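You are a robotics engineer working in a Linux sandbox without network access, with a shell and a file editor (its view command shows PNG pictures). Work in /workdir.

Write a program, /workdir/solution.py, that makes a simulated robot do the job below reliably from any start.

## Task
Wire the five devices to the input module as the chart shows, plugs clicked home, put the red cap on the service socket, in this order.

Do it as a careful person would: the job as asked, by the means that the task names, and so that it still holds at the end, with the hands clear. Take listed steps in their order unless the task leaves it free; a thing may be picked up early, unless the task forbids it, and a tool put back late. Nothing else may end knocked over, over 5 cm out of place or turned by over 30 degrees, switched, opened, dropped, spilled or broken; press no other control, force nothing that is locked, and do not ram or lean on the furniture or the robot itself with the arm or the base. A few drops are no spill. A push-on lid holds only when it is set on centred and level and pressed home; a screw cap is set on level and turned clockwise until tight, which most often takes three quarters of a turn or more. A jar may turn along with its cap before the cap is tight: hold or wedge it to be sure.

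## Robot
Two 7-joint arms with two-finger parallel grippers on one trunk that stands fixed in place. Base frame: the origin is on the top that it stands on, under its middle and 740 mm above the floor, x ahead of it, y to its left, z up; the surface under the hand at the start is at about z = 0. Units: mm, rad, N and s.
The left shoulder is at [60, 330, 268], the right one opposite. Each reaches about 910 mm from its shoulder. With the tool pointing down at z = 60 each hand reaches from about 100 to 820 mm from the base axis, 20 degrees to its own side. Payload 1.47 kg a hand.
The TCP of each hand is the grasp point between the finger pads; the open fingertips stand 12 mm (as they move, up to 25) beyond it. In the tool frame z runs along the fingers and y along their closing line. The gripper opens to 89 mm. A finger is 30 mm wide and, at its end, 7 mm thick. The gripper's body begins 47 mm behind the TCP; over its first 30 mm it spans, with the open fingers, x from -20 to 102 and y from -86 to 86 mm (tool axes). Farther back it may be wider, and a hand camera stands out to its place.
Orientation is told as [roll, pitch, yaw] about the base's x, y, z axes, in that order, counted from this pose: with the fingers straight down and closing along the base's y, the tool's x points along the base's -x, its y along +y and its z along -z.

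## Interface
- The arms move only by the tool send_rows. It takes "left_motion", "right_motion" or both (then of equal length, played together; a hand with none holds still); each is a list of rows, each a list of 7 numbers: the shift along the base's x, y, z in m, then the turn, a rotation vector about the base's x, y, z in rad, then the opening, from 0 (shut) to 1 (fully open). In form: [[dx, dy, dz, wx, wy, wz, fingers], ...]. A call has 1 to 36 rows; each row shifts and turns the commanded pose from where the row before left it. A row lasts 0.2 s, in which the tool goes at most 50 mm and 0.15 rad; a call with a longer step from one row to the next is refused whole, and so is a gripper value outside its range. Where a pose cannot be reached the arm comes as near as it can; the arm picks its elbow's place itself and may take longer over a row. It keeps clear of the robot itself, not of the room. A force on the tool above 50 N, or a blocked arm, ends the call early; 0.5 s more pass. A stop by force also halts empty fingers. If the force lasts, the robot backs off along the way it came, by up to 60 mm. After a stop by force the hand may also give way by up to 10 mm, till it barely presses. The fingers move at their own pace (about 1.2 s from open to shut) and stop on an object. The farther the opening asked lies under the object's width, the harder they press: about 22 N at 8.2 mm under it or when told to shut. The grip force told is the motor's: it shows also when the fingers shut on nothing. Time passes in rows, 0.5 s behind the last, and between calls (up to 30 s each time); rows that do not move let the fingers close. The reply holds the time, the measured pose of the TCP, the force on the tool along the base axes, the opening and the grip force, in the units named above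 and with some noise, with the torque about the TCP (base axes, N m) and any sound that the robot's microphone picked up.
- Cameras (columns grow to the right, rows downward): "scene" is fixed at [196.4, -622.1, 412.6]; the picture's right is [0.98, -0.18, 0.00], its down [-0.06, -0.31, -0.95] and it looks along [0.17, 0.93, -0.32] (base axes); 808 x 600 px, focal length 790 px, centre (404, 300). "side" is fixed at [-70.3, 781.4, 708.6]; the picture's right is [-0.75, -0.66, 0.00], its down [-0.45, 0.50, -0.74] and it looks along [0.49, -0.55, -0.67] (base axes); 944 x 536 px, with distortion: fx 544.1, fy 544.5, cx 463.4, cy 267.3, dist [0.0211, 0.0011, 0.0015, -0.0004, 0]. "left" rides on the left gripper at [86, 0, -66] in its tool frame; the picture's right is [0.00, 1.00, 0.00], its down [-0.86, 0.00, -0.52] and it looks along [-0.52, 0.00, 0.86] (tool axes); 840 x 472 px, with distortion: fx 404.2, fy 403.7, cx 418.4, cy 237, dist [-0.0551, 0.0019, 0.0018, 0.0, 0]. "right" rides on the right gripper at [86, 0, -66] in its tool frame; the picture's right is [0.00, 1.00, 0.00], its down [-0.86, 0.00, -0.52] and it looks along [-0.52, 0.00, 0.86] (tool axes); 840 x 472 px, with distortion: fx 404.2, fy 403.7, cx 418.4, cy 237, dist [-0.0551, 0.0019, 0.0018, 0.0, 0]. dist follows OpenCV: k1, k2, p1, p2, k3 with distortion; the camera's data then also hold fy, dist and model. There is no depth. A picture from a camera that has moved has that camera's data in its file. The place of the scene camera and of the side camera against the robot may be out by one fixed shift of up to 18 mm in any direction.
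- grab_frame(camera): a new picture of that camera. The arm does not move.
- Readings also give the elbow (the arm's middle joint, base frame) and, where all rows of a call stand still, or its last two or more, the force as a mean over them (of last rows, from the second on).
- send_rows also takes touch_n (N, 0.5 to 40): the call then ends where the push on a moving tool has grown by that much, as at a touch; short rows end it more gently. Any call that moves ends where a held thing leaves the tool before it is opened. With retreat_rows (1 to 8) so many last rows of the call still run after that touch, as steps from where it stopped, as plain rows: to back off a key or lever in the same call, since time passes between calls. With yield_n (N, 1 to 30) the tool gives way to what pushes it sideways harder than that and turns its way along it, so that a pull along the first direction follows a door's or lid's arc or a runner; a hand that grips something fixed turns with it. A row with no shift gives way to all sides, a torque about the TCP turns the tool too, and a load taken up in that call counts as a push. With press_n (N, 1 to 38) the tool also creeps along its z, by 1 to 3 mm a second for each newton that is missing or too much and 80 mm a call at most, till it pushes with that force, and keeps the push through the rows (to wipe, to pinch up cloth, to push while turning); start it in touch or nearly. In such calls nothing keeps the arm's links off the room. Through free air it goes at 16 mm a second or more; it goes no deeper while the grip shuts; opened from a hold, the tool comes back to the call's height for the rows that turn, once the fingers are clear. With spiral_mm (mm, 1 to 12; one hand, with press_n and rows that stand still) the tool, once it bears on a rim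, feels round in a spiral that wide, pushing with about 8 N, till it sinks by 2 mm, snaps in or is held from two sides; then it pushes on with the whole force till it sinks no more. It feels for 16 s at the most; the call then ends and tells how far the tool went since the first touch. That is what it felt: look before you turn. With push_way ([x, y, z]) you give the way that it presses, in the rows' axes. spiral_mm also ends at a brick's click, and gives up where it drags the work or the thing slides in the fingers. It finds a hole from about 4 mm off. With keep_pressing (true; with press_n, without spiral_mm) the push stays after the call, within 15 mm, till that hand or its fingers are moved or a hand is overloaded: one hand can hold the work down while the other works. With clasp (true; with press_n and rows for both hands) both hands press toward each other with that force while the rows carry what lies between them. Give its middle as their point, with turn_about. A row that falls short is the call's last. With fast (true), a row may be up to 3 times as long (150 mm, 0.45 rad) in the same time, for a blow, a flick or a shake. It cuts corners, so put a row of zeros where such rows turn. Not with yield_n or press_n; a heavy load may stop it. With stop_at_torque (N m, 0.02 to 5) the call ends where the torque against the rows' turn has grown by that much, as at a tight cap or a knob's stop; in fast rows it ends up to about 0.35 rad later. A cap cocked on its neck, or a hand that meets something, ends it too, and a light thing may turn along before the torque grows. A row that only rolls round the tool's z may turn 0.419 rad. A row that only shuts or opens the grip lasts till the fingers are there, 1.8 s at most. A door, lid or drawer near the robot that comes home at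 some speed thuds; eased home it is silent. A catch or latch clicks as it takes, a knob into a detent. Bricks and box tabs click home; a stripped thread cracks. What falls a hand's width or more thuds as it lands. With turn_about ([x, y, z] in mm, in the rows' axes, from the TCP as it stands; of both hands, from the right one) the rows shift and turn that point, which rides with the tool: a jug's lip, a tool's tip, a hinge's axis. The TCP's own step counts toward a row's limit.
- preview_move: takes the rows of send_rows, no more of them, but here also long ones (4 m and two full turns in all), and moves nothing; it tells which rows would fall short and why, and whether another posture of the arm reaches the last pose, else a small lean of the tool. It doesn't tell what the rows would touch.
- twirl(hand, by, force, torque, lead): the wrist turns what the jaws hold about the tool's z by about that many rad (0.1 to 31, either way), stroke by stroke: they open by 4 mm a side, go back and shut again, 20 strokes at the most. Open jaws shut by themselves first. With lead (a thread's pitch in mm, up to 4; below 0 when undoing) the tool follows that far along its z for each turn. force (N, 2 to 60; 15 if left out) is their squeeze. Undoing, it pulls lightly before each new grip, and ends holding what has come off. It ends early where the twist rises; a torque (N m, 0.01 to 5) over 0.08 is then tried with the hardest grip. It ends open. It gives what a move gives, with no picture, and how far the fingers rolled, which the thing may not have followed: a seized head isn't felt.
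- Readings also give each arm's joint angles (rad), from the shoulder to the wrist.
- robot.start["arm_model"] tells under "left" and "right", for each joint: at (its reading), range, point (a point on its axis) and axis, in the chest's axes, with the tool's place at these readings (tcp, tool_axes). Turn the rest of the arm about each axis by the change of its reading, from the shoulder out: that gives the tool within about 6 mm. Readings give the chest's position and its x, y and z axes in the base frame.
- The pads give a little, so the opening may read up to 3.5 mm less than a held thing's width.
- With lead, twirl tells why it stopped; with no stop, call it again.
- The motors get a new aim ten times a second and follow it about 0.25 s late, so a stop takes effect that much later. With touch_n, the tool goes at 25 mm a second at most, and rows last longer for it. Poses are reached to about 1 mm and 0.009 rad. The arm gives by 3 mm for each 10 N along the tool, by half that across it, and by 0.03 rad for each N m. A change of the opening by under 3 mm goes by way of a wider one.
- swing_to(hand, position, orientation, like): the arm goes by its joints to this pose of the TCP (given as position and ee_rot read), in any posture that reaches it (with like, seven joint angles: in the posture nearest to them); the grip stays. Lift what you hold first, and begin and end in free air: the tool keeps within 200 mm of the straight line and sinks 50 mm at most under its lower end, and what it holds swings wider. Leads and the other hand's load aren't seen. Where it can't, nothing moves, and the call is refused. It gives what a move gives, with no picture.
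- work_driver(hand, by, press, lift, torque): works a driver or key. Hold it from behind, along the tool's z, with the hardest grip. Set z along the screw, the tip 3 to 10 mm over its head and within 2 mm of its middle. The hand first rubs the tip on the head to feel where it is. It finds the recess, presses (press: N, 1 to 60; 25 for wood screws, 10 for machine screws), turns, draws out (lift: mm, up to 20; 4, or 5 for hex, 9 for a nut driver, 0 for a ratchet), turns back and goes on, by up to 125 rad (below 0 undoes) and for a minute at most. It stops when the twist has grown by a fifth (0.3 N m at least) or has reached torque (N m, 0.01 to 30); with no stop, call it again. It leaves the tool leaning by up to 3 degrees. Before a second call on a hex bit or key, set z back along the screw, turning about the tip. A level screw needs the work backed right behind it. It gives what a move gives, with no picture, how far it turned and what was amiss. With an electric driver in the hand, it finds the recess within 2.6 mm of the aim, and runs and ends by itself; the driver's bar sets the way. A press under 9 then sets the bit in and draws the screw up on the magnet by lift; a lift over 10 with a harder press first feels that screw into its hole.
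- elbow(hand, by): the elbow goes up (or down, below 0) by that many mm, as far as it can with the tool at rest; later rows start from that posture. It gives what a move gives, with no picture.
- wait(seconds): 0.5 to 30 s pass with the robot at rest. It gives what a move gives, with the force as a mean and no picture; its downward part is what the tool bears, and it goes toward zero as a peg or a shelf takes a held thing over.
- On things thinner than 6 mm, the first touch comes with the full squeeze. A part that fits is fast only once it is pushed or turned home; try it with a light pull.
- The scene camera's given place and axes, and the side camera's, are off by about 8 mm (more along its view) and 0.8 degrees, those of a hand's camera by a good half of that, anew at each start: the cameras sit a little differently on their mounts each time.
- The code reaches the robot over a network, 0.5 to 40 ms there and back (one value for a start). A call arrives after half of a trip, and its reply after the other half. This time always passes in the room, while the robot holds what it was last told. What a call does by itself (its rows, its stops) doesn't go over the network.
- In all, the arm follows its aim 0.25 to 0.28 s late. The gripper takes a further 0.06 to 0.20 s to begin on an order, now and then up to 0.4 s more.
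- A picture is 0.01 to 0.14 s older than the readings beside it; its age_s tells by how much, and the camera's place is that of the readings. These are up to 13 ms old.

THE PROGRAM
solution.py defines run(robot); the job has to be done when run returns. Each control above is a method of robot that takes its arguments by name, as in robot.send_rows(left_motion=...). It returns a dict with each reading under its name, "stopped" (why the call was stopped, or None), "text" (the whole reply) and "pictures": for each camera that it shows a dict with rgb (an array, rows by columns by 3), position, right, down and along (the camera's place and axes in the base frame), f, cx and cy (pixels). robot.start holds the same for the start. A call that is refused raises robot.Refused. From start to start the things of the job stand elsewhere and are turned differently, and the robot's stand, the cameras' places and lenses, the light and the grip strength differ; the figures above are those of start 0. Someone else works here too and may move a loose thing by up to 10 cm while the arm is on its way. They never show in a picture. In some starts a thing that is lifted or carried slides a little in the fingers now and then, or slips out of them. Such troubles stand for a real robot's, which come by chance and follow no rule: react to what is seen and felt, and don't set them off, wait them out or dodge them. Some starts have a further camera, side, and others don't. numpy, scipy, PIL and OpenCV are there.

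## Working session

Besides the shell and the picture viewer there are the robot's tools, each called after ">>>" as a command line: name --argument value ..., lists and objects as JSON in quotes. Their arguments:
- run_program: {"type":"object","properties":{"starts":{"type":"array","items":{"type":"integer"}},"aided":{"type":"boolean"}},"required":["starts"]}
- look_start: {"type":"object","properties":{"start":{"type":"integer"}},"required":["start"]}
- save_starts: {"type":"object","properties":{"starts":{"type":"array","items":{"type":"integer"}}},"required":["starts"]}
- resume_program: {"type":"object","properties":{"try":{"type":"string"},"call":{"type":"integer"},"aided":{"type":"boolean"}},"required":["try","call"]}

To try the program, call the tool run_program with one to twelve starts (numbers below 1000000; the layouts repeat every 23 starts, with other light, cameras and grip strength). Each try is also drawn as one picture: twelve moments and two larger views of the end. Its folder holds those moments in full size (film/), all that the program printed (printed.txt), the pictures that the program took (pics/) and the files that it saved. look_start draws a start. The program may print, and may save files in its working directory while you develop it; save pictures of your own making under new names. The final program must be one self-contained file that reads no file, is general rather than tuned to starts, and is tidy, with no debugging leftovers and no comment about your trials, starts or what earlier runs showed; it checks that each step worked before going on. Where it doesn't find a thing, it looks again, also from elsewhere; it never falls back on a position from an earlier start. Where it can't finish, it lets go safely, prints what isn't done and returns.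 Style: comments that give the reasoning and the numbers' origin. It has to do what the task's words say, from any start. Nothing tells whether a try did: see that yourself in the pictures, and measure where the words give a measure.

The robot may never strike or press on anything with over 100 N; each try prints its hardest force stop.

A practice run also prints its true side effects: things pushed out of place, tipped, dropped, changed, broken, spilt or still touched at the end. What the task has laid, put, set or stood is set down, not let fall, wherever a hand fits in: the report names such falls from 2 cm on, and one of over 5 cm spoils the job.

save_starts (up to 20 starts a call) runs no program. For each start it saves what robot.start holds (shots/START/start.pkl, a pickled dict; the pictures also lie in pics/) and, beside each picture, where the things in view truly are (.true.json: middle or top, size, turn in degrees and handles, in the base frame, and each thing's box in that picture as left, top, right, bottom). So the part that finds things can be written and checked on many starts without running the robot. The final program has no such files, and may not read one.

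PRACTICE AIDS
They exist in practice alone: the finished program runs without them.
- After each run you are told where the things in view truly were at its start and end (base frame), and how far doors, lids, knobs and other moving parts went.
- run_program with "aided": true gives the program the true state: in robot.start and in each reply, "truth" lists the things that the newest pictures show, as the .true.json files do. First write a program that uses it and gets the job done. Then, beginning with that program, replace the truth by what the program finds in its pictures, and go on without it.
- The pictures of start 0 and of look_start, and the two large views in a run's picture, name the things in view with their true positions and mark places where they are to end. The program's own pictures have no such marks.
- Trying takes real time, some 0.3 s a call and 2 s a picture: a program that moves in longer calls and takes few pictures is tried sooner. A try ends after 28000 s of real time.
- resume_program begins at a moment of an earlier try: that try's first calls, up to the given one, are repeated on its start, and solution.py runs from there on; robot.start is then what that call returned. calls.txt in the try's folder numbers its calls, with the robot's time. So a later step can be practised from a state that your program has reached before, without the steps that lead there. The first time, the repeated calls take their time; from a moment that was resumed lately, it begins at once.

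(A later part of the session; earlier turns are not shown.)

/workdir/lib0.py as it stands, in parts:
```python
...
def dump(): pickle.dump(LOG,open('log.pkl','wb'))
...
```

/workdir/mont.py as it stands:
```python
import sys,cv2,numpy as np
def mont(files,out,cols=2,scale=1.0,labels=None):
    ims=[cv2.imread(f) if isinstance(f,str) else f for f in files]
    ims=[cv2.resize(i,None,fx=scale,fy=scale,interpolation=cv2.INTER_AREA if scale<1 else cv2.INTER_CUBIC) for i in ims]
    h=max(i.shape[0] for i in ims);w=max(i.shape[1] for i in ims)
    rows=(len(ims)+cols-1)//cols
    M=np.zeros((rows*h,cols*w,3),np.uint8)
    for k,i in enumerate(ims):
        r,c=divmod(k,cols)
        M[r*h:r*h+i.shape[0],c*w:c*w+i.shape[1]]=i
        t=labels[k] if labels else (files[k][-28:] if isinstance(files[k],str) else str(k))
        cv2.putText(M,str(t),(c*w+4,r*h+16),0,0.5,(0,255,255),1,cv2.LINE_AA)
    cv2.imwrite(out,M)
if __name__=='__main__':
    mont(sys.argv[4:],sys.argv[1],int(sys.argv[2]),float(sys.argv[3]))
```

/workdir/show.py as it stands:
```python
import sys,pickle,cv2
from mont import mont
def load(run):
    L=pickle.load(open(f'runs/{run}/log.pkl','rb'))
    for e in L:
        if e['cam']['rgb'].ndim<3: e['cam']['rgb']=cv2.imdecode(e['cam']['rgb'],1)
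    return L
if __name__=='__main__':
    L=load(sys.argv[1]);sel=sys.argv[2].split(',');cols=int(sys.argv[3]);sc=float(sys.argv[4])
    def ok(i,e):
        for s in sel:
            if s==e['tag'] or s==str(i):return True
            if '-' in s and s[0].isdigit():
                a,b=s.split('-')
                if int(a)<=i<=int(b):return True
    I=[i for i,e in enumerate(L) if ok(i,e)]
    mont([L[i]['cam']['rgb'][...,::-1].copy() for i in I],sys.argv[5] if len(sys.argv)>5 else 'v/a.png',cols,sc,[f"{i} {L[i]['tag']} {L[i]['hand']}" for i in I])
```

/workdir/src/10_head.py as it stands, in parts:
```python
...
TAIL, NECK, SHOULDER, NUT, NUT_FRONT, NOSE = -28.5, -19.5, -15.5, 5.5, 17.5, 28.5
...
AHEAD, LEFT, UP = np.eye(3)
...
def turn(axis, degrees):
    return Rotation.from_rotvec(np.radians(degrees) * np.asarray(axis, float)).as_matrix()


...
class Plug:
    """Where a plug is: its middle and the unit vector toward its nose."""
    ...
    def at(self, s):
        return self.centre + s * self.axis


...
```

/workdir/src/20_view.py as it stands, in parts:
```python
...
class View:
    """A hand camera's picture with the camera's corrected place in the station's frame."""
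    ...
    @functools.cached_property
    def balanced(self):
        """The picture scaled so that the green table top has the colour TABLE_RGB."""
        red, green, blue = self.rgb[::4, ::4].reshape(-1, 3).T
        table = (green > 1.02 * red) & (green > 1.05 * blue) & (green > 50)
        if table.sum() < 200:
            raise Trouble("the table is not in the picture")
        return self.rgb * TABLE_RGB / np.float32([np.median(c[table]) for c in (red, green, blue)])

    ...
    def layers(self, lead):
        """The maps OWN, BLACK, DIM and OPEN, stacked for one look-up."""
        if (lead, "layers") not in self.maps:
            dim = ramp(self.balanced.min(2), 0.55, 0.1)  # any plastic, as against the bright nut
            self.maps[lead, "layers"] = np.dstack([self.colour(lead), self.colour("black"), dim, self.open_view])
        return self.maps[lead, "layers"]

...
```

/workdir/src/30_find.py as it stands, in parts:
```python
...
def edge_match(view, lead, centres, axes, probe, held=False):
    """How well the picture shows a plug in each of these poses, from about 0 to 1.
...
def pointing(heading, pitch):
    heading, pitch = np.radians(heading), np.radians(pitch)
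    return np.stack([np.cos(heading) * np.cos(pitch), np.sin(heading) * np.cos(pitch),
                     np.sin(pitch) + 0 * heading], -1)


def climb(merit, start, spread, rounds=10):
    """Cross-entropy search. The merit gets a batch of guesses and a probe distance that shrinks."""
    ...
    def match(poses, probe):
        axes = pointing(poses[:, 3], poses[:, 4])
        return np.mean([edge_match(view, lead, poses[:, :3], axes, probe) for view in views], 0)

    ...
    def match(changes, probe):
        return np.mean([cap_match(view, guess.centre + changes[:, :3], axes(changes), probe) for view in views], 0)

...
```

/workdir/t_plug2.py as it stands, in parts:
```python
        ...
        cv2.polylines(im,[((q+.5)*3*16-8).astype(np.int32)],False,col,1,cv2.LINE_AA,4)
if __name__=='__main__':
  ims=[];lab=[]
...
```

```bash
cd /workdir && cat > t_held0.py <<'EOF'
# collect held-plug cases
import sys,pickle,glob,re,numpy as np,cv2
from show import load
exec(''.join(open(f).read() for f in sorted(glob.glob('src/*.py'))))
np.set_printoptions(precision=1,suppress=True,linewidth=200)
cases=[]
import os
if os.path.exists('held.pkl') and len(sys.argv)>1: cases=pickle.load(open('held.pkl','rb'))
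for run in (sys.argv[1:] or sorted(r[5:] for r in glob.glob('runs/011_*'))):
    L=pickle.load(open(f'runs/{run}/log.pkl','rb'))
    lines=open(f'runs/{run}/detail.txt').read().split('\n')
    lead=None;att=0
    for k,l in enumerate(lines):
        if l.startswith('>> carry_out'): lead=l.split()[5];att=0
        m=re.match(r'\s+pic (\d+) plug_in',l)
        if m and 'held' in lines[k+1]:
            e=L[int(m[1])]
            h=re.match(r'\s+held \((\S+),(\S+),(\S+) h(\S+) p(\S+) s(\S+)\) nose moved \[(.*)\]',lines[k+1])
            c=np.array([float(h[i]) for i in (1,2,3)]);ax=pointing(float(h[4]),float(h[5]));mv=np.array(h[7].split(),float)
            cal=e['cal'];R=turn(UP,-cal[9])
            T=[t for t in e['truth'] if t['name']==lead+' plug']
            if not T: continue
            t=min(T,key=lambda t:np.linalg.norm(R@(np.array(t['centre'])-cal[6:9])-c))
            tc=R@(np.array(t['centre'])-cal[6:9])
            cases.append(dict(run=run,i=int(m[1]),e=e,lead=lead,att=att,fit=Plug(c,ax,float(h[6])).__dict__,nose_exp=c+NOSE*ax-mv,tc=tc,yaw=t['yaw'],tilt=t['tilt'],ftz=t['foot_top_z']))
            att+=1
            print(run,m[1],e['hand'][0],lead[:3],att,'true',tc,t['yaw']+90,t['tilt'],t['foot_top_z'],'fit-true',c-tc,h[4],h[5],h[6],'exp-true',c+NOSE*ax-mv-NOSE*AHEAD-tc)
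pickle.dump(cases,open('held.pkl','wb'))
EOF
python3 t_held0.py
```

```text
011_start10 22 r blu 1 true [ -50.6 -351.5   44.8] 0.0 90 [37.0, 53.0] fit-true [0.6 0.5 0.2] -0 -0 0.94 exp-true [-0.4  0.7  0.6]
011_start10 31 r bla 1 true [-50.3 -50.5  43.8] 0.0 90 [36.0, 52.0] fit-true [ 2.3 -0.5 -0.8] 0 0 0.83 exp-true [ 0.4 -0.3  0.2]
011_start10 35 r ora 1 true [-50.1  48.5  43.8] 0.0 90 [36.0, 53.0] fit-true [ 0.1 -0.5  1.2] -0 0 0.94 exp-true [-0.5  0.1  1.3]
011_start10 39 r ora 1 true [ -49.4 -189.5   44.8] 0.0 90 [36.0, 55.0] fit-true [ 0.4 -0.5  1.2] -0 0 0.93 exp-true [-0.6 -0.   1.2]
011_start10 45 r blu 1 true [ -50.3 -100.5   44.8] 0.0 90 [35.0, 54.0] fit-true [ 1.3 -0.5 -0.8] 0 1 0.94 exp-true [0.  0.1 0.1]
011_start10 51 r bla 1 true [ -51.5 -269.5   44.8] 0.0 91 [35.0, 54.0] fit-true [ 0.5 -0.5  0.2] -0 0 0.76 exp-true [ 0.6  0.1 -0.5]
011_start10 55 r pur 1 true [-50.2  -0.5  43.8] 0.0 91 [35.0, 54.0] fit-true [ 0.2 -1.5  1.2] -0 -0 0.94 exp-true [-0.3 -0.7  1.4]
011_start12 37 r bla 1 true [-49.6 -51.6  43.6] 0.0 90 [36.0, 53.0] fit-true [1.6 0.6 0.4] 1 0 0.82 exp-true [0.3 0.7 0.9]
011_start12 47 l yel 1 true [-49.8 287.8  44.6] 0.0 90 [34.0, 55.0] fit-true [ 0.8  2.2 -0.6] 0 1 0.93 exp-true [0.8 1.  0. ]
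011_start12 51 l pur 1 true [-51.9 199.8  45.6] 0.0 90 [38.0, 55.0] fit-true [1.9 1.2 0.4] 0 3 0.92 exp-true [0.9 0.  0.9]
011_start12 52 l pur 2 true [-52.9 198.8  45.6] 0.0 89 [36.0, 55.0] fit-true [ 0.9  1.2 -0.6] -1 0 0.95 exp-true [ 1.6  1.1 -0.8]
011_start12 56 l yel 1 true [-50.1 101.8  45.6] 0.0 91 [37.0, 54.0] fit-true [0.1 1.2 0.4] -0 2 0.95 exp-true [-2.   0.2  1.1]
011_start12 60 r blu 1 true [ -50.5 -100.6   44.6] 0.0 90 [37.0, 53.0] fit-true [1.5 0.6 0.4] -0 1 0.92 exp-true [0.1 1.  1.1]
011_start12 64 r blu 1 true [ -52.1 -348.7   44.6] 0.0 90 [35.0, 54.0] fit-true [1.1 0.7 0.4] -1 1 0.92 exp-true [0.5 0.5 0.8]
011_start12 80 r pur 1 true [-50.7  -1.6  43.6] 0.0 90 [34.0, 53.0] fit-true [0.7 0.6 0.4] -0 1 0.95 exp-true [0.1 0.6 0.8]
011_start12 105 r ora 1 true [-52.8  48.3  42.6] 1.0 93 [32.0, 54.0] fit-true [-0.2 -0.3  0.4] 0 2 0.95 exp-true [-3.3 -0.2 -0.6]
011_start13 18 r blu 1 true [ -49.3 -350.3   44.7] 0.0 90 [36.0, 53.0] fit-true [1.3 1.3 0.3] 0 1 0.93 exp-true [ 0.2 -0.2  0.4]
011_start13 22 r bla 1 true [ -49.4 -270.3   44.7] 0.0 90 [37.0, 53.0] fit-true [ 5.4  1.3 -2.7] -0 5 0.85 exp-true [0.  0.5 0.7]
011_start13 26 r blu 1 true [-51.5 -98.3  42.7] 0.0 90 [34.0, 52.0] fit-true [1.5 1.3 0.3] 1 2 0.92 exp-true [0.5 0.1 1.4]
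011_start13 30 r ora 1 true [ -49.4 -190.3   44.7] 0.0 90 [37.0, 53.0] fit-true [-0.6  1.3  1.3] -2 -0 0.87 exp-true [-0.5  0.2  1.6]
011_start13 31 r ora 2 true [ -50.4 -191.3   45.7] 1.0 94 [36.0, 55.0] fit-true [0.4 1.3 0.3] 1 2 0.91 exp-true [0.5 1.3 0.2]
011_start13 37 l bla 1 true [-50.3 -50.3  44.1] 0.0 90 [34.0, 53.0] fit-true [-7.7 -0.7  2.9] -0 -3 0.64 exp-true [-0.6 -0.8  0.2]
011_start13 38 l bla 2 true [-44.3 -50.3  45.1] -3.0 100 [31.0, 59.0] fit-true [ 8.3 -0.7 -2.1] -0 16 0.69 exp-true [-7.1  0.3  1.1]
011_start13 39 l bla 3 true [-48.3 -50.3  51.1] 2.0 81 [37.0, 65.0] fit-true [12.3  0.3 -8.1] 1 1 0.81 exp-true [ 7.7 -0.3 -3.7]
011_start13 57 l yel 1 true [-49.6  98.7  46.1] 0.0 90 [37.0, 54.0] fit-true [ 0.6 -0.7 -0.1] 0 2 0.96 exp-true [-0.2 -0.3  0. ]
011_start13 61 l yel 1 true [-50.  289.7  43.1] 0.0 90 [32.0, 55.0] fit-true [-1.  -0.7  0.9] 1 0 0.90 exp-true [-1.3  0.6  0.9]
011_start13 65 l pur 1 true [-49.8 201.7  47.1] -1.0 94 [36.0, 58.0] fit-true [ 1.8 -0.7 -1.1] 0 4 0.94 exp-true [-0.8 -0.3 -1.5]
011_start13 72 l bla 1 true [-49.3 -50.3  43.1] 0.0 90 [34.0, 51.0] fit-true [ 0.3 -0.7 -0.1] 1 0 0.82 exp-true [-0.7  0.4  0.3]
011_start13 76 l pur 1 true [-49.4   0.7  44.1] 0.0 91 [34.0, 54.0] fit-true [-0.6 -0.7 -0.1] -0 -0 0.96 exp-true [-0.5 -0.   0. ]
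011_start15 19 r ora 1 true [ -49.5 -189.7   45. ] 0.0 90 [37.0, 53.0] fit-true [-0.5 -1.3  0. ] -1 1 0.91 exp-true [-0.6 -1.1  0.3]
011_start15 46 r bla 1 true [-48.7 -49.7  43. ] 0.0 90 [34.0, 52.0] fit-true [-0.3 -0.3 -1. ] 0 -1 0.83 exp-true [-1.2 -0.7 -0.2]
011_start15 50 r blu 1 true [-48.6 -97.7  45. ] 0.0 90 [36.0, 53.0] fit-true [ 0.6 -0.3 -2. ] -0 1 0.92 exp-true [-2.2  0.  -0.2]
011_start15 57 r blu 1 true [ -49.2 -350.7   44. ] 0.0 90 [34.0, 53.0] fit-true [-0.8 -0.3  0. ] -1 1 0.97 exp-true [-0.6  0.1  0.3]
011_start15 68 l ora 1 true [-51.   48.2  44.7] 0.0 89 [36.0, 54.0] fit-true [ 5.  -0.2 -1.7] -1 4 0.94 exp-true [0.  0.  0.5]
011_start15 72 r bla 1 true [ -51.3 -269.7   46. ] -1.0 90 [37.0, 55.0] fit-true [ 0.3 -0.3 -1. ] -1 -1 0.73 exp-true [ 0.1 -0.1 -0.5]
011_start15 82 l pur 1 true [-51.1 199.2  44.7] 0.0 91 [37.0, 53.0] fit-true [1.1 0.8 0.3] 0 2 0.95 exp-true [0.2 0.3 0.5]
011_start15 83 l pur 2 true [-52.1 200.2  45.7] 0.0 92 [37.0, 55.0] fit-true [ 2.1 -0.2  0.3] 0 2 0.95 exp-true [2.3 0.2 0.2]
011_start15 90 l yel 1 true [-51.  100.2  43.7] 0.0 90 [36.0, 52.0] fit-true [ 2.  -0.2  0.3] 1 3 0.95 exp-true [1.  0.4 0.7]
011_start15 94 l pur 1 true [-52.    1.2  43.7] 0.0 90 [34.0, 53.0] fit-true [1.  0.8 0.3] 0 1 0.92 exp-true [0.1 0.3 0.5]
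011_start17 21 r blu 1 true [ -47.9 -352.2   45. ] 0.0 90 [36.0, 53.0] fit-true [-1.1  1.2 -0. ] -1 -1 0.91 exp-true [-2.2 -0.4 -0.3]
011_start17 25 l bla 1 true [ -50.8 -270.8   45. ] 0.0 90 [37.0, 53.0] fit-true [ 4.8 -0.2 -2. ] -1 3 0.83 exp-true [ 0.6 -0.3  0.4]
011_start17 34 l bla 1 true [-51.7 -48.8  45. ] 1.0 90 [35.0, 54.0] fit-true [ 7.7  0.8 -4. ] 1 5 0.82 exp-true [ 0.1  1.1 -0.3]
011_start17 35 l bla 2 true [-58.7 -48.8  50. ] 1.0 83 [37.0, 62.0] fit-true [ 7.7 -0.2 -5. ] 1 -1 0.79 exp-true [ 6.7 -0.2 -4.1]
011_start17 36 l bla 3 true [-58.7 -50.8  50. ] 1.0 84 [38.0, 63.0] fit-true [ 8.7 -0.2 -5. ] 1 0 0.78 exp-true [ 8.5 -0.  -4.1]
011_start17 46 l yel 1 true [-49.5 289.2  44. ] 0.0 90 [34.0, 55.0] fit-true [ 2.5 -1.2 -1. ] 2 2 0.88 exp-true [-0.6 -0.1  0.4]
011_start17 50 l pur 1 true [-50.5 201.2  45. ] -1.0 90 [37.0, 53.0] fit-true [-0.5 -0.2  0. ] -0 -0 0.64 exp-true [0.1 0.4 0.1]
011_start17 51 l pur 2 true [-51.5 201.2  47. ] 0.0 97 [34.0, 59.0] fit-true [14.5 -0.2 -4. ] 0 18 0.75 exp-true [ 0.7 -1.1 -1.3]
011_start17 52 l pur 3 true [-54.5 200.2  54. ] 3.0 75 [38.0, 70.0] fit-true [ 16.5  -0.2 -11. ] -0 1 0.74 exp-true [12.3  0.1 -6.6]
011_start17 56 l ora 1 true [-50.6  50.2  45. ] 0.0 90 [37.0, 53.0] fit-true [1.6 0.8 0. ] 1 2 0.95 exp-true [0.1 0.7 0.7]
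011_start17 60 l pur 1 true [-48.6   0.2  44. ] 0.0 91 [36.0, 53.0] fit-true [ 1.6 -0.2 -1. ] 1 2 0.93 exp-true [-0.9 -0.7  1.3]
011_start17 64 l yel 1 true [-49.6 101.2  43. ] 0.0 90 [34.0, 52.0] fit-true [ 3.6 -0.2 -1. ] -0 4 0.88 exp-true [-0.9 -0.1  2. ]
011_start17 68 l pur 1 true [-48.5 200.2  44. ] 0.0 90 [35.0, 53.0] fit-true [ 2.5 -0.2 -1. ] 1 3 0.91 exp-true [-1.2 -0.   0.8]
011_start17 72 l bla 1 true [-48.7 -49.8  44. ] 0.0 90 [34.0, 53.0] fit-true [ 5.7 -0.2 -3. ] 1 4 0.78 exp-true [-0.9 -0.5  0.6]
011_start17 73 l bla 2 true [-57.7 -49.8  49. ] 1.0 83 [36.0, 62.0] fit-true [ 8.7 -0.2 -5. ] -1 -0 0.77 exp-true [ 5.1 -0.  -2.5]
011_start17 74 l bla 3 true [-58.7 -49.8  52. ] 2.0 83 [39.0, 65.0] fit-true [11.7 -0.2 -7. ] 0 1 0.78 exp-true [10.1 -0.4 -5.4]
011_start17 78 l blu 1 true [-50.7 -98.8  43. ] 0.0 90 [35.0, 52.0] fit-true [ 6.7 -0.2 -3. ] -0 4 0.83 exp-true [0.  0.4 0.8]
011_start17 90 r ora 1 true [ -48.8 -190.2   46. ] 0.0 90 [37.0, 55.0] fit-true [-2.2  1.2 -0. ] -0 -1 0.79 exp-true [-2.  -0.2  0.4]
011_start17 96 l bla 1 true [-49.7 -49.8  44. ] 0.0 97 [32.0, 56.0] fit-true [-1.3 -0.2  1. ] 1 3 0.76 exp-true [-0.9 -0.   1.7]
011_start4 22 r blu 1 true [ -51.1 -353.1   45.7] 0.0 90 [37.0, 54.0] fit-true [1.1 0.1 0.3] -1 0 0.95 exp-true [ 0.7 -0.1  0.3]
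011_start4 26 r ora 1 true [ -51.2 -188.1   45.7] 0.0 90 [38.0, 54.0] fit-true [0.2 0.1 0.3] -1 0 0.88 exp-true [ 0.3 -0.4  0.3]
011_start4 35 l yel 1 true [-47.9 287.8  46.2] 0.0 90 [35.0, 57.0] fit-true [-0.1 -0.8 -0.2] 1 2 0.91 exp-true [-1.4 -0.3  0. ]
011_start4 39 l pur 1 true [-49.  201.8  43.2] 0.0 90 [34.0, 51.0] fit-true [ 5.  -0.8 -3.2] -1 4 0.91 exp-true [-0.4  0.2 -0.4]
011_start4 40 l pur 2 true [-53.  201.8  50.2] 1.0 87 [40.0, 59.0] fit-true [ 3.   0.2 -3.2] 2 3 0.92 exp-true [ 4.1 -0.7 -3.7]
011_start4 41 l pur 3 true [-55.  199.8  48.2] 0.0 85 [37.0, 59.0] fit-true [ 3.   0.2 -2.2] 0 -0 0.91 exp-true [ 3.6  0.6 -2.3]
011_start4 45 l yel 1 true [-49.   97.8  46.2] 0.0 90 [38.0, 54.0] fit-true [ 1.   0.2 -1.2] -0 3 0.93 exp-true [-1.   0.2 -0.2]
011_start4 49 l ora 1 true [-50.   49.8  42.2] 0.0 93 [32.0, 53.0] fit-true [-1.   0.2  0.8] 0 2 0.95 exp-true [-0.9  0.1  0.9]
011_start4 53 l pur 1 true [-50.1   0.8  47.2] 2.0 97 [34.0, 60.0] fit-true [ 0.1  0.2 -0.2] -0 7 0.95 exp-true [-0.2 -0.  -0.4]
011_start4 57 l bla 1 true [-50.1 -49.2  48.2] 0.0 90 [40.0, 56.0] fit-true [ 1.1  0.2 -1.2] 0 2 0.81 exp-true [-0.7 -0.5 -0.1]
011_start4 64 r bla 1 true [ -53.2 -268.1   44.7] 0.0 90 [37.0, 53.0] fit-true [1.2 0.1 0.3] -1 0 0.76 exp-true [ 1.4 -0.2  0.4]
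011_start4 68 r blu 1 true [ -50.3 -100.1   46.7] 1.0 92 [38.0, 56.0] fit-true [0.3 0.1 0.3] 2 2 0.96 exp-true [0.1 0.  0.4]
```

```bash
cd /workdir && cat > t_h2.py <<'EOF'
import sys,pickle,glob,re,numpy as np,cv2
exec(''.join(open(f).read() for f in sorted(glob.glob('src/*.py'))))
np.set_printoptions(precision=1,suppress=True,linewidth=200)
for run in ('008_start0','008_start1'):
    L=pickle.load(open(f'runs/{run}/log.pkl','rb'))
    for i,e in enumerate(L):
        if not e.get('truth'): continue
        cal=e['cal'];R=turn(UP,-cal[9])
        T=[t for t in e['truth'] if 'plug' in t['name']]
        if not T: continue
        t=min(T,key=lambda t:np.linalg.norm(R@(np.array(t['centre'])-cal[6:9])-e['p']))
        tc=R@(np.array(t['centre'])-cal[6:9])
        if np.linalg.norm(tc-e['p'])<35 and e['opening']<18: print(run,i,e['tag'],t['name'],tc,'tool',(tc-e['p'])@e['R'],t['yaw'],t['tilt'],round(e['opening'],1))
EOF
python3 t_h2.py
```

```text
008_start0 18 plug_in black plug [-52.2 -50.2  46.4] tool [-2.4 -0.4 18.8] -90.0 91 15.6
008_start0 22 plug_in blue plug [-50.2 -99.2  46.4] tool [-8.4 -0.3 19.7] -90.0 90 15.2
008_start0 26 plug_in blue plug [ -48.4 -351.2   44.4] tool [-11.1  -0.   20.1] -89.0 91 15.2
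008_start0 30 plug_in black plug [ -49.3 -269.2   44.4] tool [-3.2  0.4 20.2] -90.0 91 15.1
008_start0 34 plug_in orange plug [ -50.3 -188.2   43.4] tool [-8.6  0.4 21.3] -90.0 90 15.0
008_start0 35 plug_in orange plug [ -41.3 -190.2   47.4] tool [-8.   0.1 20.4] -90.0 91 15.0
008_start0 39 plug_in purple plug [-49.1   0.8  44.4] tool [-2.3  0.2 19.9] -90.0 90 15.7
008_start0 43 plug_in purple plug [-50.  199.8  44.4] tool [-9.2  0.1 20.5] -90.0 90 15.7
008_start0 47 plug_in yellow plug [-50.1  98.8  46.4] tool [-3.2 -0.4 19.6] -90.0 90 15.7
008_start0 51 plug_in orange plug [-50.1  50.8  45.4] tool [-7.3 -0.6 20. ] -89.0 91 15.8
008_start0 63 plug_in yellow plug [-50.9 287.8  44.4] tool [-2.7  0.2 20. ] -91.0 92 14.9
008_start0 87 plug_in orange plug [-49.1  49.8  44.4] tool [-3.2  0.1 17.6] -91.0 88 15.1
008_start0 91 plug_in yellow plug [-49.9 288.8  47.4] tool [-3.4 -0.4 19.1] -90.0 91 15.5
008_start0 97 plug_in yellow plug [-50.9 288.8  37.4] tool [-0.7 -0.3 27.6] -96.0 112 15.2
008_start0 103 plug_in yellow plug [-51.9 288.8  44.4] tool [-3.2 -0.1 19.7] -90.0 90 15.1
008_start1 19 plug_in blue plug [ -49.8 -351.2   45.3] tool [-5.8 -0.4 19. ] -90.0 90 15.6
008_start1 23 plug_in blue plug [ -50.1 -100.2   45.3] tool [-3.8  0.4 21. ] -89.0 90 15.2
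008_start1 27 plug_in black plug [ -48.5 -269.2   48.3] tool [-5.6  0.  20.1] -90.0 90 15.5
008_start1 28 plug_in black plug [ -50.5 -270.2   47.3] tool [-5.3  0.3 20. ] -90.0 88 15.5
008_start1 32 plug_in black plug [-50.  -52.2  44.3] tool [-6.6 -0.4 19.3] -90.0 91 15.1
008_start1 36 plug_in orange plug [ -49.  -190.6   41.8] tool [-0.4  0.1 21.1] -90.0 91 15.3
008_start1 40 plug_in purple plug [-50.4   0.4  45.8] tool [-3.5  0.3 21.9] -90.0 90 15.5
008_start1 56 plug_in yellow plug [-51.  100.4  43.8] tool [-6.6 -0.3 19.9] -90.0 90 15.6
008_start1 57 plug_in yellow plug [-51.   99.4  46.8] tool [-7.2  0.  20.1] -90.0 90 15.6
008_start1 61 plug_in orange plug [-52.2  49.4  45.8] tool [-2.  -0.3 19.6] -90.0 91 15.2
008_start1 65 plug_in yellow plug [-50.4 289.4  43.8] tool [-6.8  0.2 20.8] -89.0 90 15.0
008_start1 74 plug_in purple plug [-52.7 202.4  45.8] tool [-5.9 -0.1 20.2] -90.0 89 15.1
```

```bash
cd /workdir && cat > t_held.py <<'EOF'
import sys,pickle,glob,re,numpy as np,cv2
exec(''.join(open(f).read() for f in sorted(glob.glob('src/*.py'))))
np.set_printoptions(precision=1,suppress=True,linewidth=200)
C=[c for c in pickle.load(open('held.pkl','rb'))]
for c in C:
    e=c['e'];cam=dict(e['cam']);cam['rgb']=cv2.imdecode(cam['rgb'],1)
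    v=View(cam,e['opening'],e['cal']);v.layers(c['lead']);v.maps={k:m for k,m in v.maps.items() if isinstance(k,tuple)}
    for k in('balanced','hsv'):v.__dict__.pop(k,None)
    v.rgb=v.rgb[:1,:1];c['v']=v;c['true']=Plug(c['tc'],pointing(c['yaw']+90,c['tilt']-90))
def fit(view,lead,expected,cx,cz,cp,cy=0.01):
    across = view.tool_axes[:, 1]
    up = np.cross(expected.axis, across) * np.sign(np.cross(expected.axis, across)[2])
    frame = np.array([expected.axis, across, up])
    def poses(ch): return expected.centre + ch[:, :3] @ frame, pointing(ch[:, 3], ch[:, 4]) @ frame
    def merit(ch, probe):
        return edge_match(view, lead, *poses(ch), probe, held=True) - np.abs(ch)@(cx,cy,cz,0.01,cp)
    starts = [(0, 0, down, 0, pitch) for down in (0,-4,-8) for pitch in (-8, 0, 12)]
    found = np.array([climb(merit, start, (1.5, 0.6, 2, 1, 5)) for start in starts])
    centre, axis = poses(found[[merit(found, 0.8).argmax()]])
    return Plug(centre[0], axis[0], edge_match(view, lead, centre, axis, 1.0, held=True)[0])
rng=np.random.default_rng(1)
if __name__=='__main__':
  for par in [(0.03,0.005,0.002),(0.03,0.012,0.004),(0.06,0.012,0.002)]:
    for off in (0,6):
        E=[]
        for c in C:
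            if c['att']:continue
            exp=Plug(c['nose_exp']-NOSE*AHEAD+off*UP,AHEAD)
            f=fit(c['v'],c['lead'],exp,*par)
            E.append([*(f.at(NOSE)-c['true'].at(NOSE)),f.pitch-c['true'].pitch,f.score,*(exp.at(NOSE)-c['true'].at(NOSE))])
        E=np.array(E);print(par,off,'mean',E.mean(0).round(2).tolist(),'sd',E.std(0).round(2).tolist(),'maxz',np.abs(E[:,2]).max().round(1),'minscore',E[:,4].min().round(2))
EOF
time python3 t_held.py
```

```text
(0.03, 0.005, 0.002) 0 mean [-0.26, 0.13, 0.59, 0.08, 0.87, -0.36, 0.02, 0.18] sd [0.96, 0.64, 0.69, 1.32, 0.08, 0.88, 0.49, 1.03] maxz 2.0 minscore 0.59
(0.03, 0.005, 0.002) 6 mean [-0.37, 0.11, 0.91, 0.42, 0.87, -0.36, 0.02, 6.18] sd [0.9, 0.68, 2.25, 3.09, 0.08, 0.88, 0.49, 1.03] maxz 16.9 minscore 0.59
(0.03, 0.012, 0.004) 0 mean [-0.27, 0.13, 0.57, 0.04, 0.87, -0.36, 0.02, 0.18] sd [0.91, 0.65, 0.68, 1.26, 0.08, 0.88, 0.49, 1.03] maxz 2.0 minscore 0.6
(0.03, 0.012, 0.004) 6 mean [-0.39, 0.09, 0.94, 0.41, 0.87, -0.36, 0.02, 6.18] sd [0.89, 0.68, 2.25, 3.09, 0.08, 0.88, 0.49, 1.03] maxz 16.9 minscore 0.6
(0.06, 0.012, 0.002) 0 mean [-0.36, 0.11, 0.61, 0.02, 0.87, -0.36, 0.02, 0.18] sd [0.87, 0.64, 0.7, 1.29, 0.09, 0.88, 0.49, 1.03] maxz 2.1 minscore 0.59
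(0.06, 0.012, 0.002) 6 mean [-0.4, 0.08, 0.96, 0.45, 0.87, -0.36, 0.02, 6.18] sd [0.89, 0.68, 2.23, 3.08, 0.08, 0.88, 0.49, 1.03] maxz 16.8 minscore 0.59
real	2m22.366s
user	2m17.008s
sys	0m1.827s
```

```bash
cd /workdir && for s in 10 12; do echo == $s; grep -v covered runs/011_start$s/printed.txt | cut -c1-130 | head -64; done
```

```text
== 10
stock 10 {('black', 'purple'), ('purple', 'yellow'), ('black', 'orange'), ('black', 'yellow')} (-94,-296,8 h0 p90 s0.86)
83s #21 ri blue PORTE (-52,-341,8 h2 p-1 s0.97) 
108s #25 ri black CAMERA (-146,-188,7 h-35 p-0 s0.90) STAGE
137s #30 ri black X4 (-58,-118,8 h-14 p-2 s0.92) 
163s #34 ri orange X2 (-119,17,8 h16 p-1 s0.97) 
191s #38 ri orange VOYANT (-78,9,10 h49 p-8 s0.97) 
225s #44 ri blue X5 (-54,-243,8 h4 p-1 s0.98) 
   cost 1.1 gap 25.0 (-6,-0,20 h180 p10 s0.00)
255s #50 ri black CAMERA (-127,-199,10 h-57 p-10 s0.91) 
282s #54 ri purple X3 (-67,102,8 h-11 p-3 s0.97) 
   cost 1.0 gap 25.0 (-6,0,19 h180 p10 s0.00)
311s #58 li purple CAPTEUR (-49,185,9 h10 p-0 s0.99) STAGE
336s #63 li purple CAPTEUR (-79,200,8 h24 p-1 s1.00) STAGE
Setback: stopped in row 4 (left hand): the force on the tool passed its limit at 50 N (the readings are from after the stop); the 
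358s #66 li yellow X1 (-161,118,8 h9 p-1 s0.99) 
Setback: something is in the fingers' way to the yellow plug.
372s #69 li purple CAPTEUR (-78,201,8 h25 p-1 s0.99) STAGE
399s #74 li purple CAPTEUR (-79,201,8 h27 p-1 s1.00) STAGE
425s #79 li purple CAPTEUR (-79,199,8 h25 p-1 s0.99) STAGE
450s #84 li purple CAPTEUR (-80,202,9 h27 p-1 s0.99) STAGE
Setback: stopped in row 4 (left hand): the force on the tool passed its limit at 50 N (the readings are from after the stop); the 
472s #87 li yellow RIDEAU (-156,136,8 h-15 p-2 s0.92) 
   cost 3.0 gap 25.0 (-6,0,19 h-180 p10 s0.00)
Setback: something is in the fingers' way to the yellow plug.
486s #90 li yellow X1 (-161,116,8 h8 p-1 s0.99) 
Setback: something is in the fingers' way to the yellow plug.
500s #93 li purple CAPTEUR (-81,199,8 h27 p-1 s1.00) STAGE
521s #96 li yellow RIDEAU (-155,136,8 h-15 p-2 s0.93) 
   cost 3.0 gap 25.0 (-6,-0,19 h-180 p10 s0.00)
Setback: something is in the fingers' way to the yellow plug.
535s #99 li purple CAPTEUR (-80,200,8 h27 p-1 s1.00) STAGE
562s #104 li purple CAPTEUR (-79,201,8 h28 p-2 s1.00) STAGE
588s #109 li purple CAPTEUR (-80,200,8 h28 p-2 s1.00) STAGE
Setback: stopped in row 4 (left hand): the force on the tool passed its limit at 50 N (the readings are from after the stop); the 
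611s #112 li yellow RIDEAU (-155,131,9 h-12 p-2 s0.93) 
   cost 3.1 gap 25.0 (-6,0,18 h180 p10 s0.00)
Setback: something is in the fingers' way to the yellow plug.
625s #115 li purple CAPTEUR (-79,200,8 h30 p-1 s0.99) STAGE
648s #118 li yellow X1 (-160,111,8 h9 p-1 s0.99) 
Setback: something is in the fingers' way to the yellow plug.
662s #121 li purple CAPTEUR (-79,200,8 h29 p-2 s1.00) STAGE
Setback: stopped in row 4 (left hand): the force on the tool passed its limit at 50 N (the readings are from after the stop); the 
684s #124 li yellow RIDEAU (-154,129,7 h-12 p-1 s0.92) 
   cost 3.0 gap 25.0 (-6,-0,20 h180 p10 s0.00)
Setback: something is in the fingers' way to the yellow plug.
698s #127 li purple CAPTEUR (-80,200,8 h31 p-2 s0.99) STAGE
722s #130 li yellow X1 (-160,110,8 h8 p-0 s0.99) 
Setback: something is in the fingers' way to the yellow plug.
736s #133 li purple CAPTEUR (-81,201,8 h31 p-1 s0.99) STAGE
763s #138 li purple CAPTEUR (-78,200,8 h29 p-2 s1.00) STAGE
790s #143 li purple CAPTEUR (-80,200,8 h29 p-2 s0.99) STAGE
816s #148 li purple CAPTEUR (-82,203,8 h32 p-1 s0.99) STAGE
843s #153 li purple CAPTEUR (-79,200,8 h29 p-1 s0.99) STAGE
870s #158 li purple CAPTEUR (-79,200,8 h29 p-1 s0.99) STAGE
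897s #163 li purple CAPTEUR (-79,201,8 h27 p-1 s0.99) STAGE
Setback: stopped in row 4 (left hand): the force on the tool passed its limit at 50 N (the readings are from after the stop); the 
918s #166 li yellow X1 (-160,109,8 h8 p-1 s0.99) 
Setback: something is in the fingers' way to the yellow plug.
Not done: the yellow plug in RIDEAU, the purple plug in CAPTEUR, the yellow plug in X1, the cap on the service socket.
cpu 186
== 12
stock 9 set() (-147,-322,8 h0 p90 s0.87)
stock 8 {('black', 'purple')} (-23,-426,8 h0 p90 s0.94)
stock 10 {('black', 'purple')} (-23,-426,8 h0 p90 s0.92)
151s #33 ri orange VOYANT (-69,-76,8 h18 p-2 s0.98) STAGE
Setback: stopped in row 4 (right hand): the force on the tool passed its limit at 50 N (the readings are from after the stop); the
176s #36 ri black X4 (-74,-123,8 h16 p-3 s0.94) 
202s #40 ri purple X3 (-54,50,8 h4 p-2 s0.98) STAGE
224s #43 ri orange X2 (-96,8,8 h27 p-3 s0.81) 
   cost 6.8 gap 25.0 (-6,-0,19 h-180 p10 s0.00)
Setback: something is in the fingers' way to the orange plug.
244s #46 li yellow RIDEAU (-155,185,8 h8 p-2 s0.98) 
271s #50 li purple CAPTEUR (-60,139,7 h5 p-0 s0.98) 
   push False no snap, short 7.0 {'feel': False}
303s #55 li yellow X1 (-167,126,8 h-73 p-3 s0.98) 
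336s #59 ri blue X5 (-68,-267,8 h4 p-2 s0.99) 
362s #63 ri blue PORTE (-68,-340,8 h-43 p-1 s0.99) 
389s #67 ri black CAMERA (-49,-209,8 h-10 p-0 s0.88) 
Setback: something is in the fingers' way to the black plug.
404s #70 ri orange X2 (-98,13,8 h30 p-2 s0.79) 
   cost 8.2 gap 25.0 (-3,0,19 h-180 p10 s0.00)
Setback: something is in the fingers' way to the orange plug.
419s #73 ri orange X2 (-98,17,8 h30 p-1 s0.78) 
   cost 7.4 gap 25.0 (-3,-0,19 h180 p10 s0.00)
Setback: something is in the fingers' way to the orange plug.
434s #76 ri black CAMERA (-48,-209,8 h-18 p-0 s0.74) 
Setback: something is in the fingers' way to the black plug.
450s #79 ri purple X3 (-87,-18,12 h-43 p-14 s0.97) 
   cost 1.0 gap 25.0 (-6,-0,17 h-180 p10 s0.00)
476s #83 ri orange X2 (-108,30,8 h36 p-2 s0.86) 
   cost 4.4 gap 25.0 (-3,-0,19 h180 p10 s0.00)
Setback: something is in the fingers' way to the orange plug.
490s #86 ri black CAMERA (-48,-209,8 h-19 p-2 s0.83) 
Setback: something is in the fingers' way to the black plug.
504s #89 ri black CAMERA (-48,-209,8 h-19 p-1 s0.89) 
Setback: something is in the fingers' way to the black plug.
519s #92 ri orange X2 (-107,30,8 h36 p-2 s0.85) 
   cost 4.2 gap 25.0 (-3,0,19 h-180 p10 s0.00)
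Setback: something is in the fingers' way to the orange plug.
534s #95 ri orange X2 (-109,37,8 h37 p-3 s0.83) 
   cost 3.0 gap 25.0 (-6,0,19 h180 p10 s0.00)
Setback: something is in the fingers' way to the orange plug.
549s #98 ri black CAMERA (-48,-209,9 h-20 p-0 s0.79) 
Setback: something is in the fingers' way to the black plug.
564s #101 ri black CAMERA (-49,-210,8 h-21 p-2 s0.90) 
Setback: something is in the fingers' way to the black plug.
579s #104 ri orange X2 (-111,44,8 h37 p-3 s0.87) 
   cost 2.5 gap 25.0 (-6,0,19 h180 p10 s0.00)
   held (-53,48,43 h0 p2 s0.95) nose moved [ 3.1 -0.1  2. ]
605s #108 ri black CAMERA (-49,-209,8 h-25 p-2 s0.90) 
Setback: something is in the fingers' way to the black plug.
Not done: the orange plug in VOYANT, the black plug in CAMERA, the cap on the service socket.
cpu 163
```

```bash
cd /workdir && python3 show.py 011_start10 65,66,87 3 0.75 v/a.png; python3 show.py 011_start12 42,43,66,67 2 0.9 v/b.png
```

```text
(no output)
```

View /workdir/v/a.png

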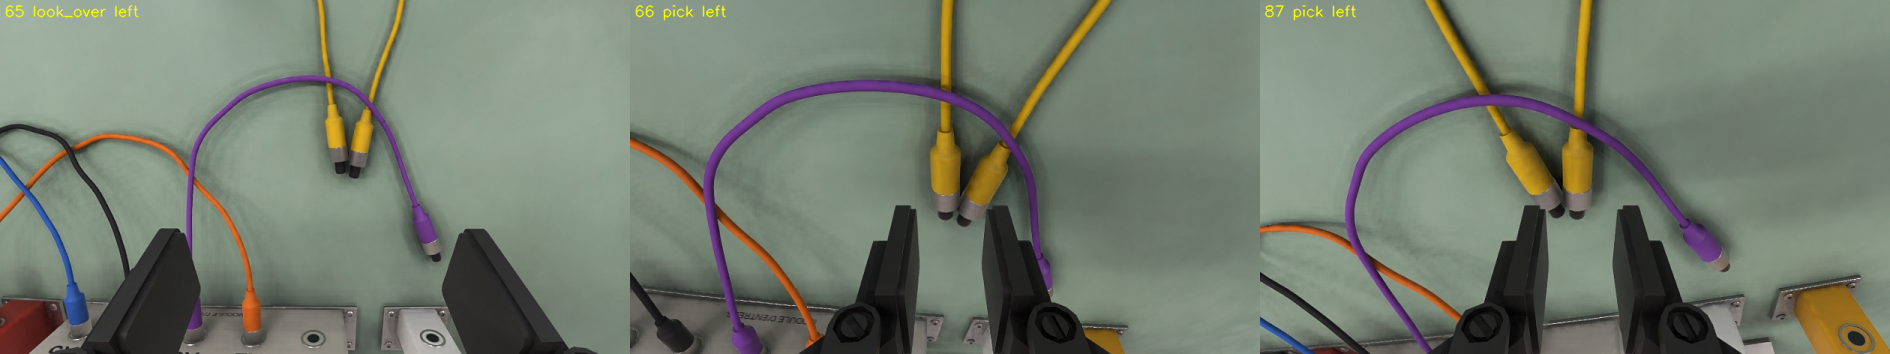

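View /workdir/v/b.png

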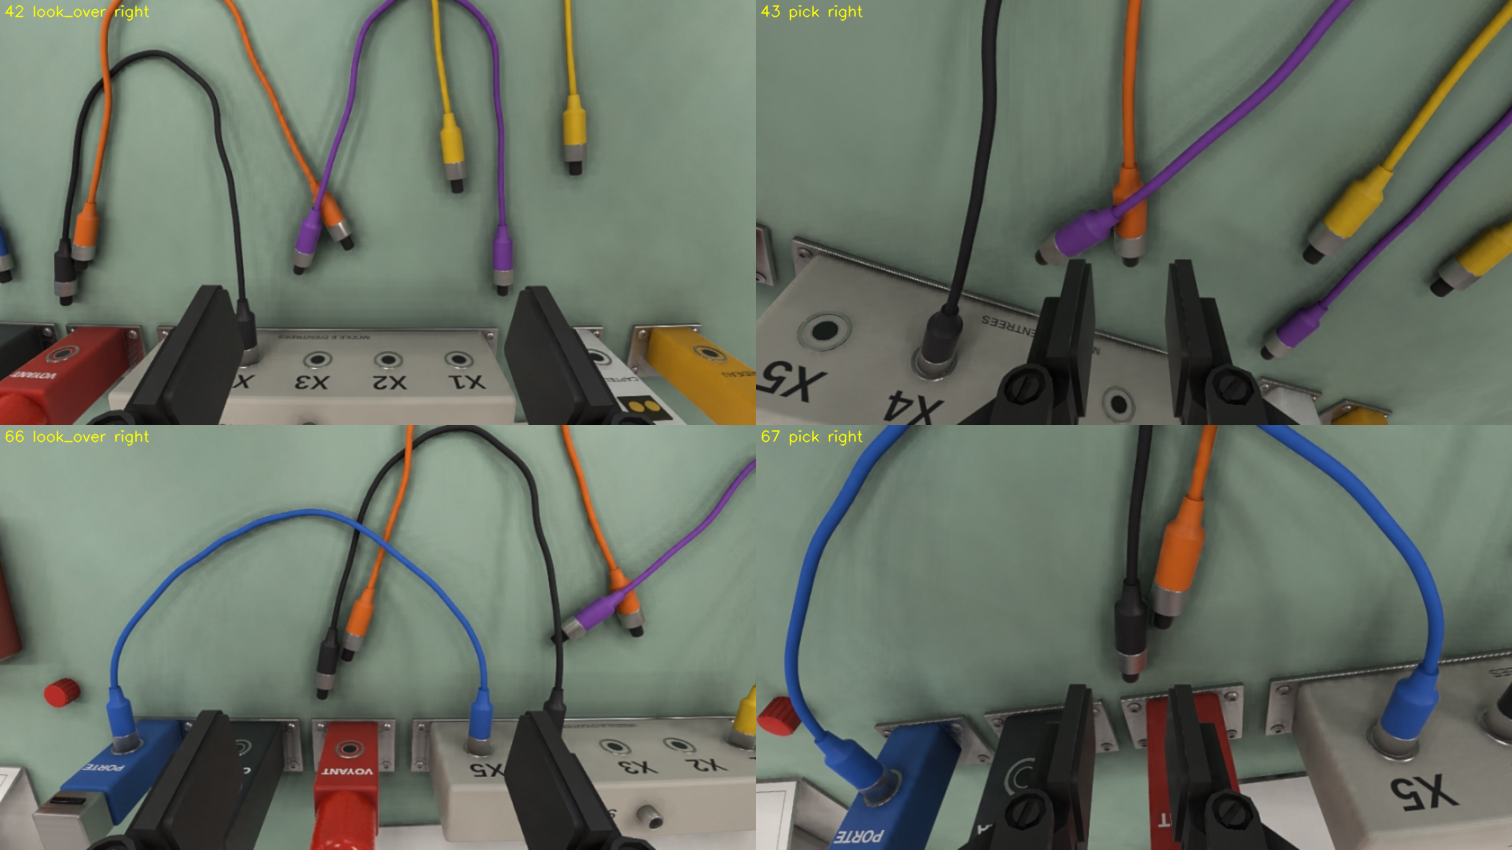

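```bash
cd /workdir && for s in 15 13; do echo == $s; grep -v -e covered -e 'cost [12]' runs/011_start$s/printed.txt | cut -c1-110 | head -44; done; grep -h -B3 'passed its limit' runs/011_*/detail.txt | grep '^>>' | sort | uniq -c
```

```text
== 15
stock 10 {('black', 'purple')} (-184,-418,8 h0 p90 s0.88)
64s #18 ri orange VOYANT (-65,-80,8 h-6 p-1 s0.97) 
96s #22 li orange X2 (-55,1,8 h28 p-2 s0.97) STAGE
120s #25 li purple X3 (-55,81,8 h8 p-1 s0.96) 
   cost 5.0 gap 25.0 (-6,-0,20 h180 p10 s0.00)
Setback: something is in the fingers' way to the purple plug.
Setback: no arm reaches the plug for RIDEAU.
196s #28 ri blue PORTE (-162,-353,8 h-18 p-2 s0.97) 
Setback: the right arm fell short.
222s #31 ri orange X2 (-79,48,8 h49 p0 s0.91) STAGE
259s #34 li purple X3 (-56,82,8 h9 p-3 s0.96) 
   cost 5.4 gap 25.0 (-6,0,18 h-180 p10 s0.00)
Setback: something is in the fingers' way to the purple plug.
277s #37 li orange X2 (-78,49,8 h48 p-0 s0.93) STAGE
Setback: no arm reaches the plug for RIDEAU.
371s #42 ri orange X2 (-78,50,8 h48 p0 s0.89) STAGE
398s #45 ri black X4 (-88,-122,8 h-16 p-3 s0.94) 
424s #49 ri blue X5 (-135,-269,8 h-18 p-3 s0.99) 
   held (-48,-98,43 h-0 p1 s0.92) nose moved [ 2.8 -0.3 -1.3]
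450s #53 ri orange X2 (-73,48,8 h52 p-0 s0.91) STAGE
478s #56 ri blue PORTE (-169,-339,8 h-69 p-3 s0.98) 
514s #62 ri orange X2 (-84,53,8 h42 p0 s0.91) STAGE
557s #67 li orange X2 (-85,54,9 h47 p-0 s0.92) 
   held (-46,48,43 h-1 p4 s0.94) nose moved [ 4.9 -0.7 -0.2]
590s #71 ri black CAMERA (-103,-218,8 h-36 p-3 s0.94) 
618s #75 li purple CAPTEUR (-70,166,8 h9 p-3 s0.98) STAGE
Setback: stopped in row 4 (left hand): the force on the tool passed its limit at 50 N (the readings are from a
640s #78 li purple CAPTEUR (-79,199,8 h11 p-2 s0.99) STAGE
662s #81 li purple CAPTEUR (-79,200,8 h11 p-3 s0.99) 
   push False no snap, short 8.7 {'feel': False}
693s #86 li purple X3 (-50,85,8 h7 p-0 s0.96) STAGE
   cost 5.4 gap 25.0 (-9,0,26 h-180 p24 s0.00)
716s #89 li yellow X1 (-148,120,8 h28 p-3 s0.97) 
741s #93 li purple X3 (-88,-23,11 h-37 p-12 s0.98) 
770s #97 li yellow RIDEAU (-186,219,8 h66 p-3 s0.99) 
Setback: the left arm fell short.
799s #102 li yellow RIDEAU (-189,216,8 h66 p-1 s0.98) 
Setback: the left arm fell short.
824s #107 li yellow RIDEAU (-188,216,8 h66 p-2 s0.99) 
Setback: the left arm fell short.
848s #112 li yellow RIDEAU (-188,214,8 h65 p-2 s0.99) 
Setback: the left arm fell short.
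872s #117 li yellow RIDEAU (-189,211,8 h66 p-2 s0.98) 
Setback: the left arm fell short.
== 13
stock 10 {('black', 'purple')} (-27,-464,7 h0 p90 s0.89)
65s #17 ri blue PORTE (-100,-282,8 h-3 p-2 s0.99) 
91s #21 ri black CAMERA (-106,-122,7 h4 p-1 s0.93) 
   held (-44,-269,42 h-0 p5 s0.85) nose moved [ 5.2  0.8 -0.9]
116s #25 ri blue X5 (-93,-197,8 h26 p-1 s0.98) 
144s #29 ri orange VOYANT (-104,-78,8 h4 p-3 s0.98) 
   push False no snap, short 10.3 {'feel': False}
186s #36 li black X4 (-26,-51,8 h38 p0 s0.79) 
   held (-58,-51,47 h-0 p-3 s0.64) nose moved [-7.1  0.1  1.2]
   push False no snap, short 10.0 {'feel': False}
   held (-36,-51,43 h-0 p16 s0.69) nose moved [14.3 -1.   4.7]
   push False no snap, short -4.5 {'feel': True}
   held (-36,-50,43 h1 p1 s0.81) nose moved [ 4.6  1.1 -3.9]
   push False no snap, short -7.3 {'feel': True}
Setback: the plug does not go into X4.
229s #42 li orange X2 (-106,6,8 h44 p-1 s0.99) STAGE
stock 6 {('black', 'purple'), ('black', 'orange'), ('orange', 'blue'), ('orange', 'purple'), ('black', 'blue')
286s #53 li purple X3 (-82,55,8 h9 p-1 s0.53) 
   cost 5.3 gap 25.0 (-6,-0,20 h180 p10 s0.00)
Setback: something is in the fingers' way to the purple plug.
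302s #56 li yellow X1 (-70,192,8 h9 p-1 s0.97) 
337s #60 lo yellow RIDEAU (-83,276,8 h28 p-2 s0.96) 
373s #64 li purple CAPTEUR (-96,140,7 h10 p-2 s0.98) 
398s #68 li purple X3 (-81,33,8 h-16 p-3 s0.91) 
Setback: something is in the fingers' way to the purple plug.
412s #71 li black X4 (-80,-56,8 h46 p-2 s0.95) 
437s #75 li purple X3 (-84,28,9 h-28 p-6 s0.92) 
Setback: no arm reaches the plug for X2.
Setback: no arm reaches the plug for X2.
Setback: no arm reaches the plug for X2.
Setback: no arm reaches the plug for X2.
Setback: no arm reaches the plug for X2.
Setback: no arm reaches the plug for X2.
Setback: no arm reaches the plug for X2.
Setback: no arm reaches the plug for X2.
Setback: no arm reaches the plug for X2.
Setback: no arm reaches the plug for X2.
Setback: no arm reaches the plug for X2.
Not done: the orange plug in X2, the cap on the service socket.
cpu 114
      7 >> put_down 
```

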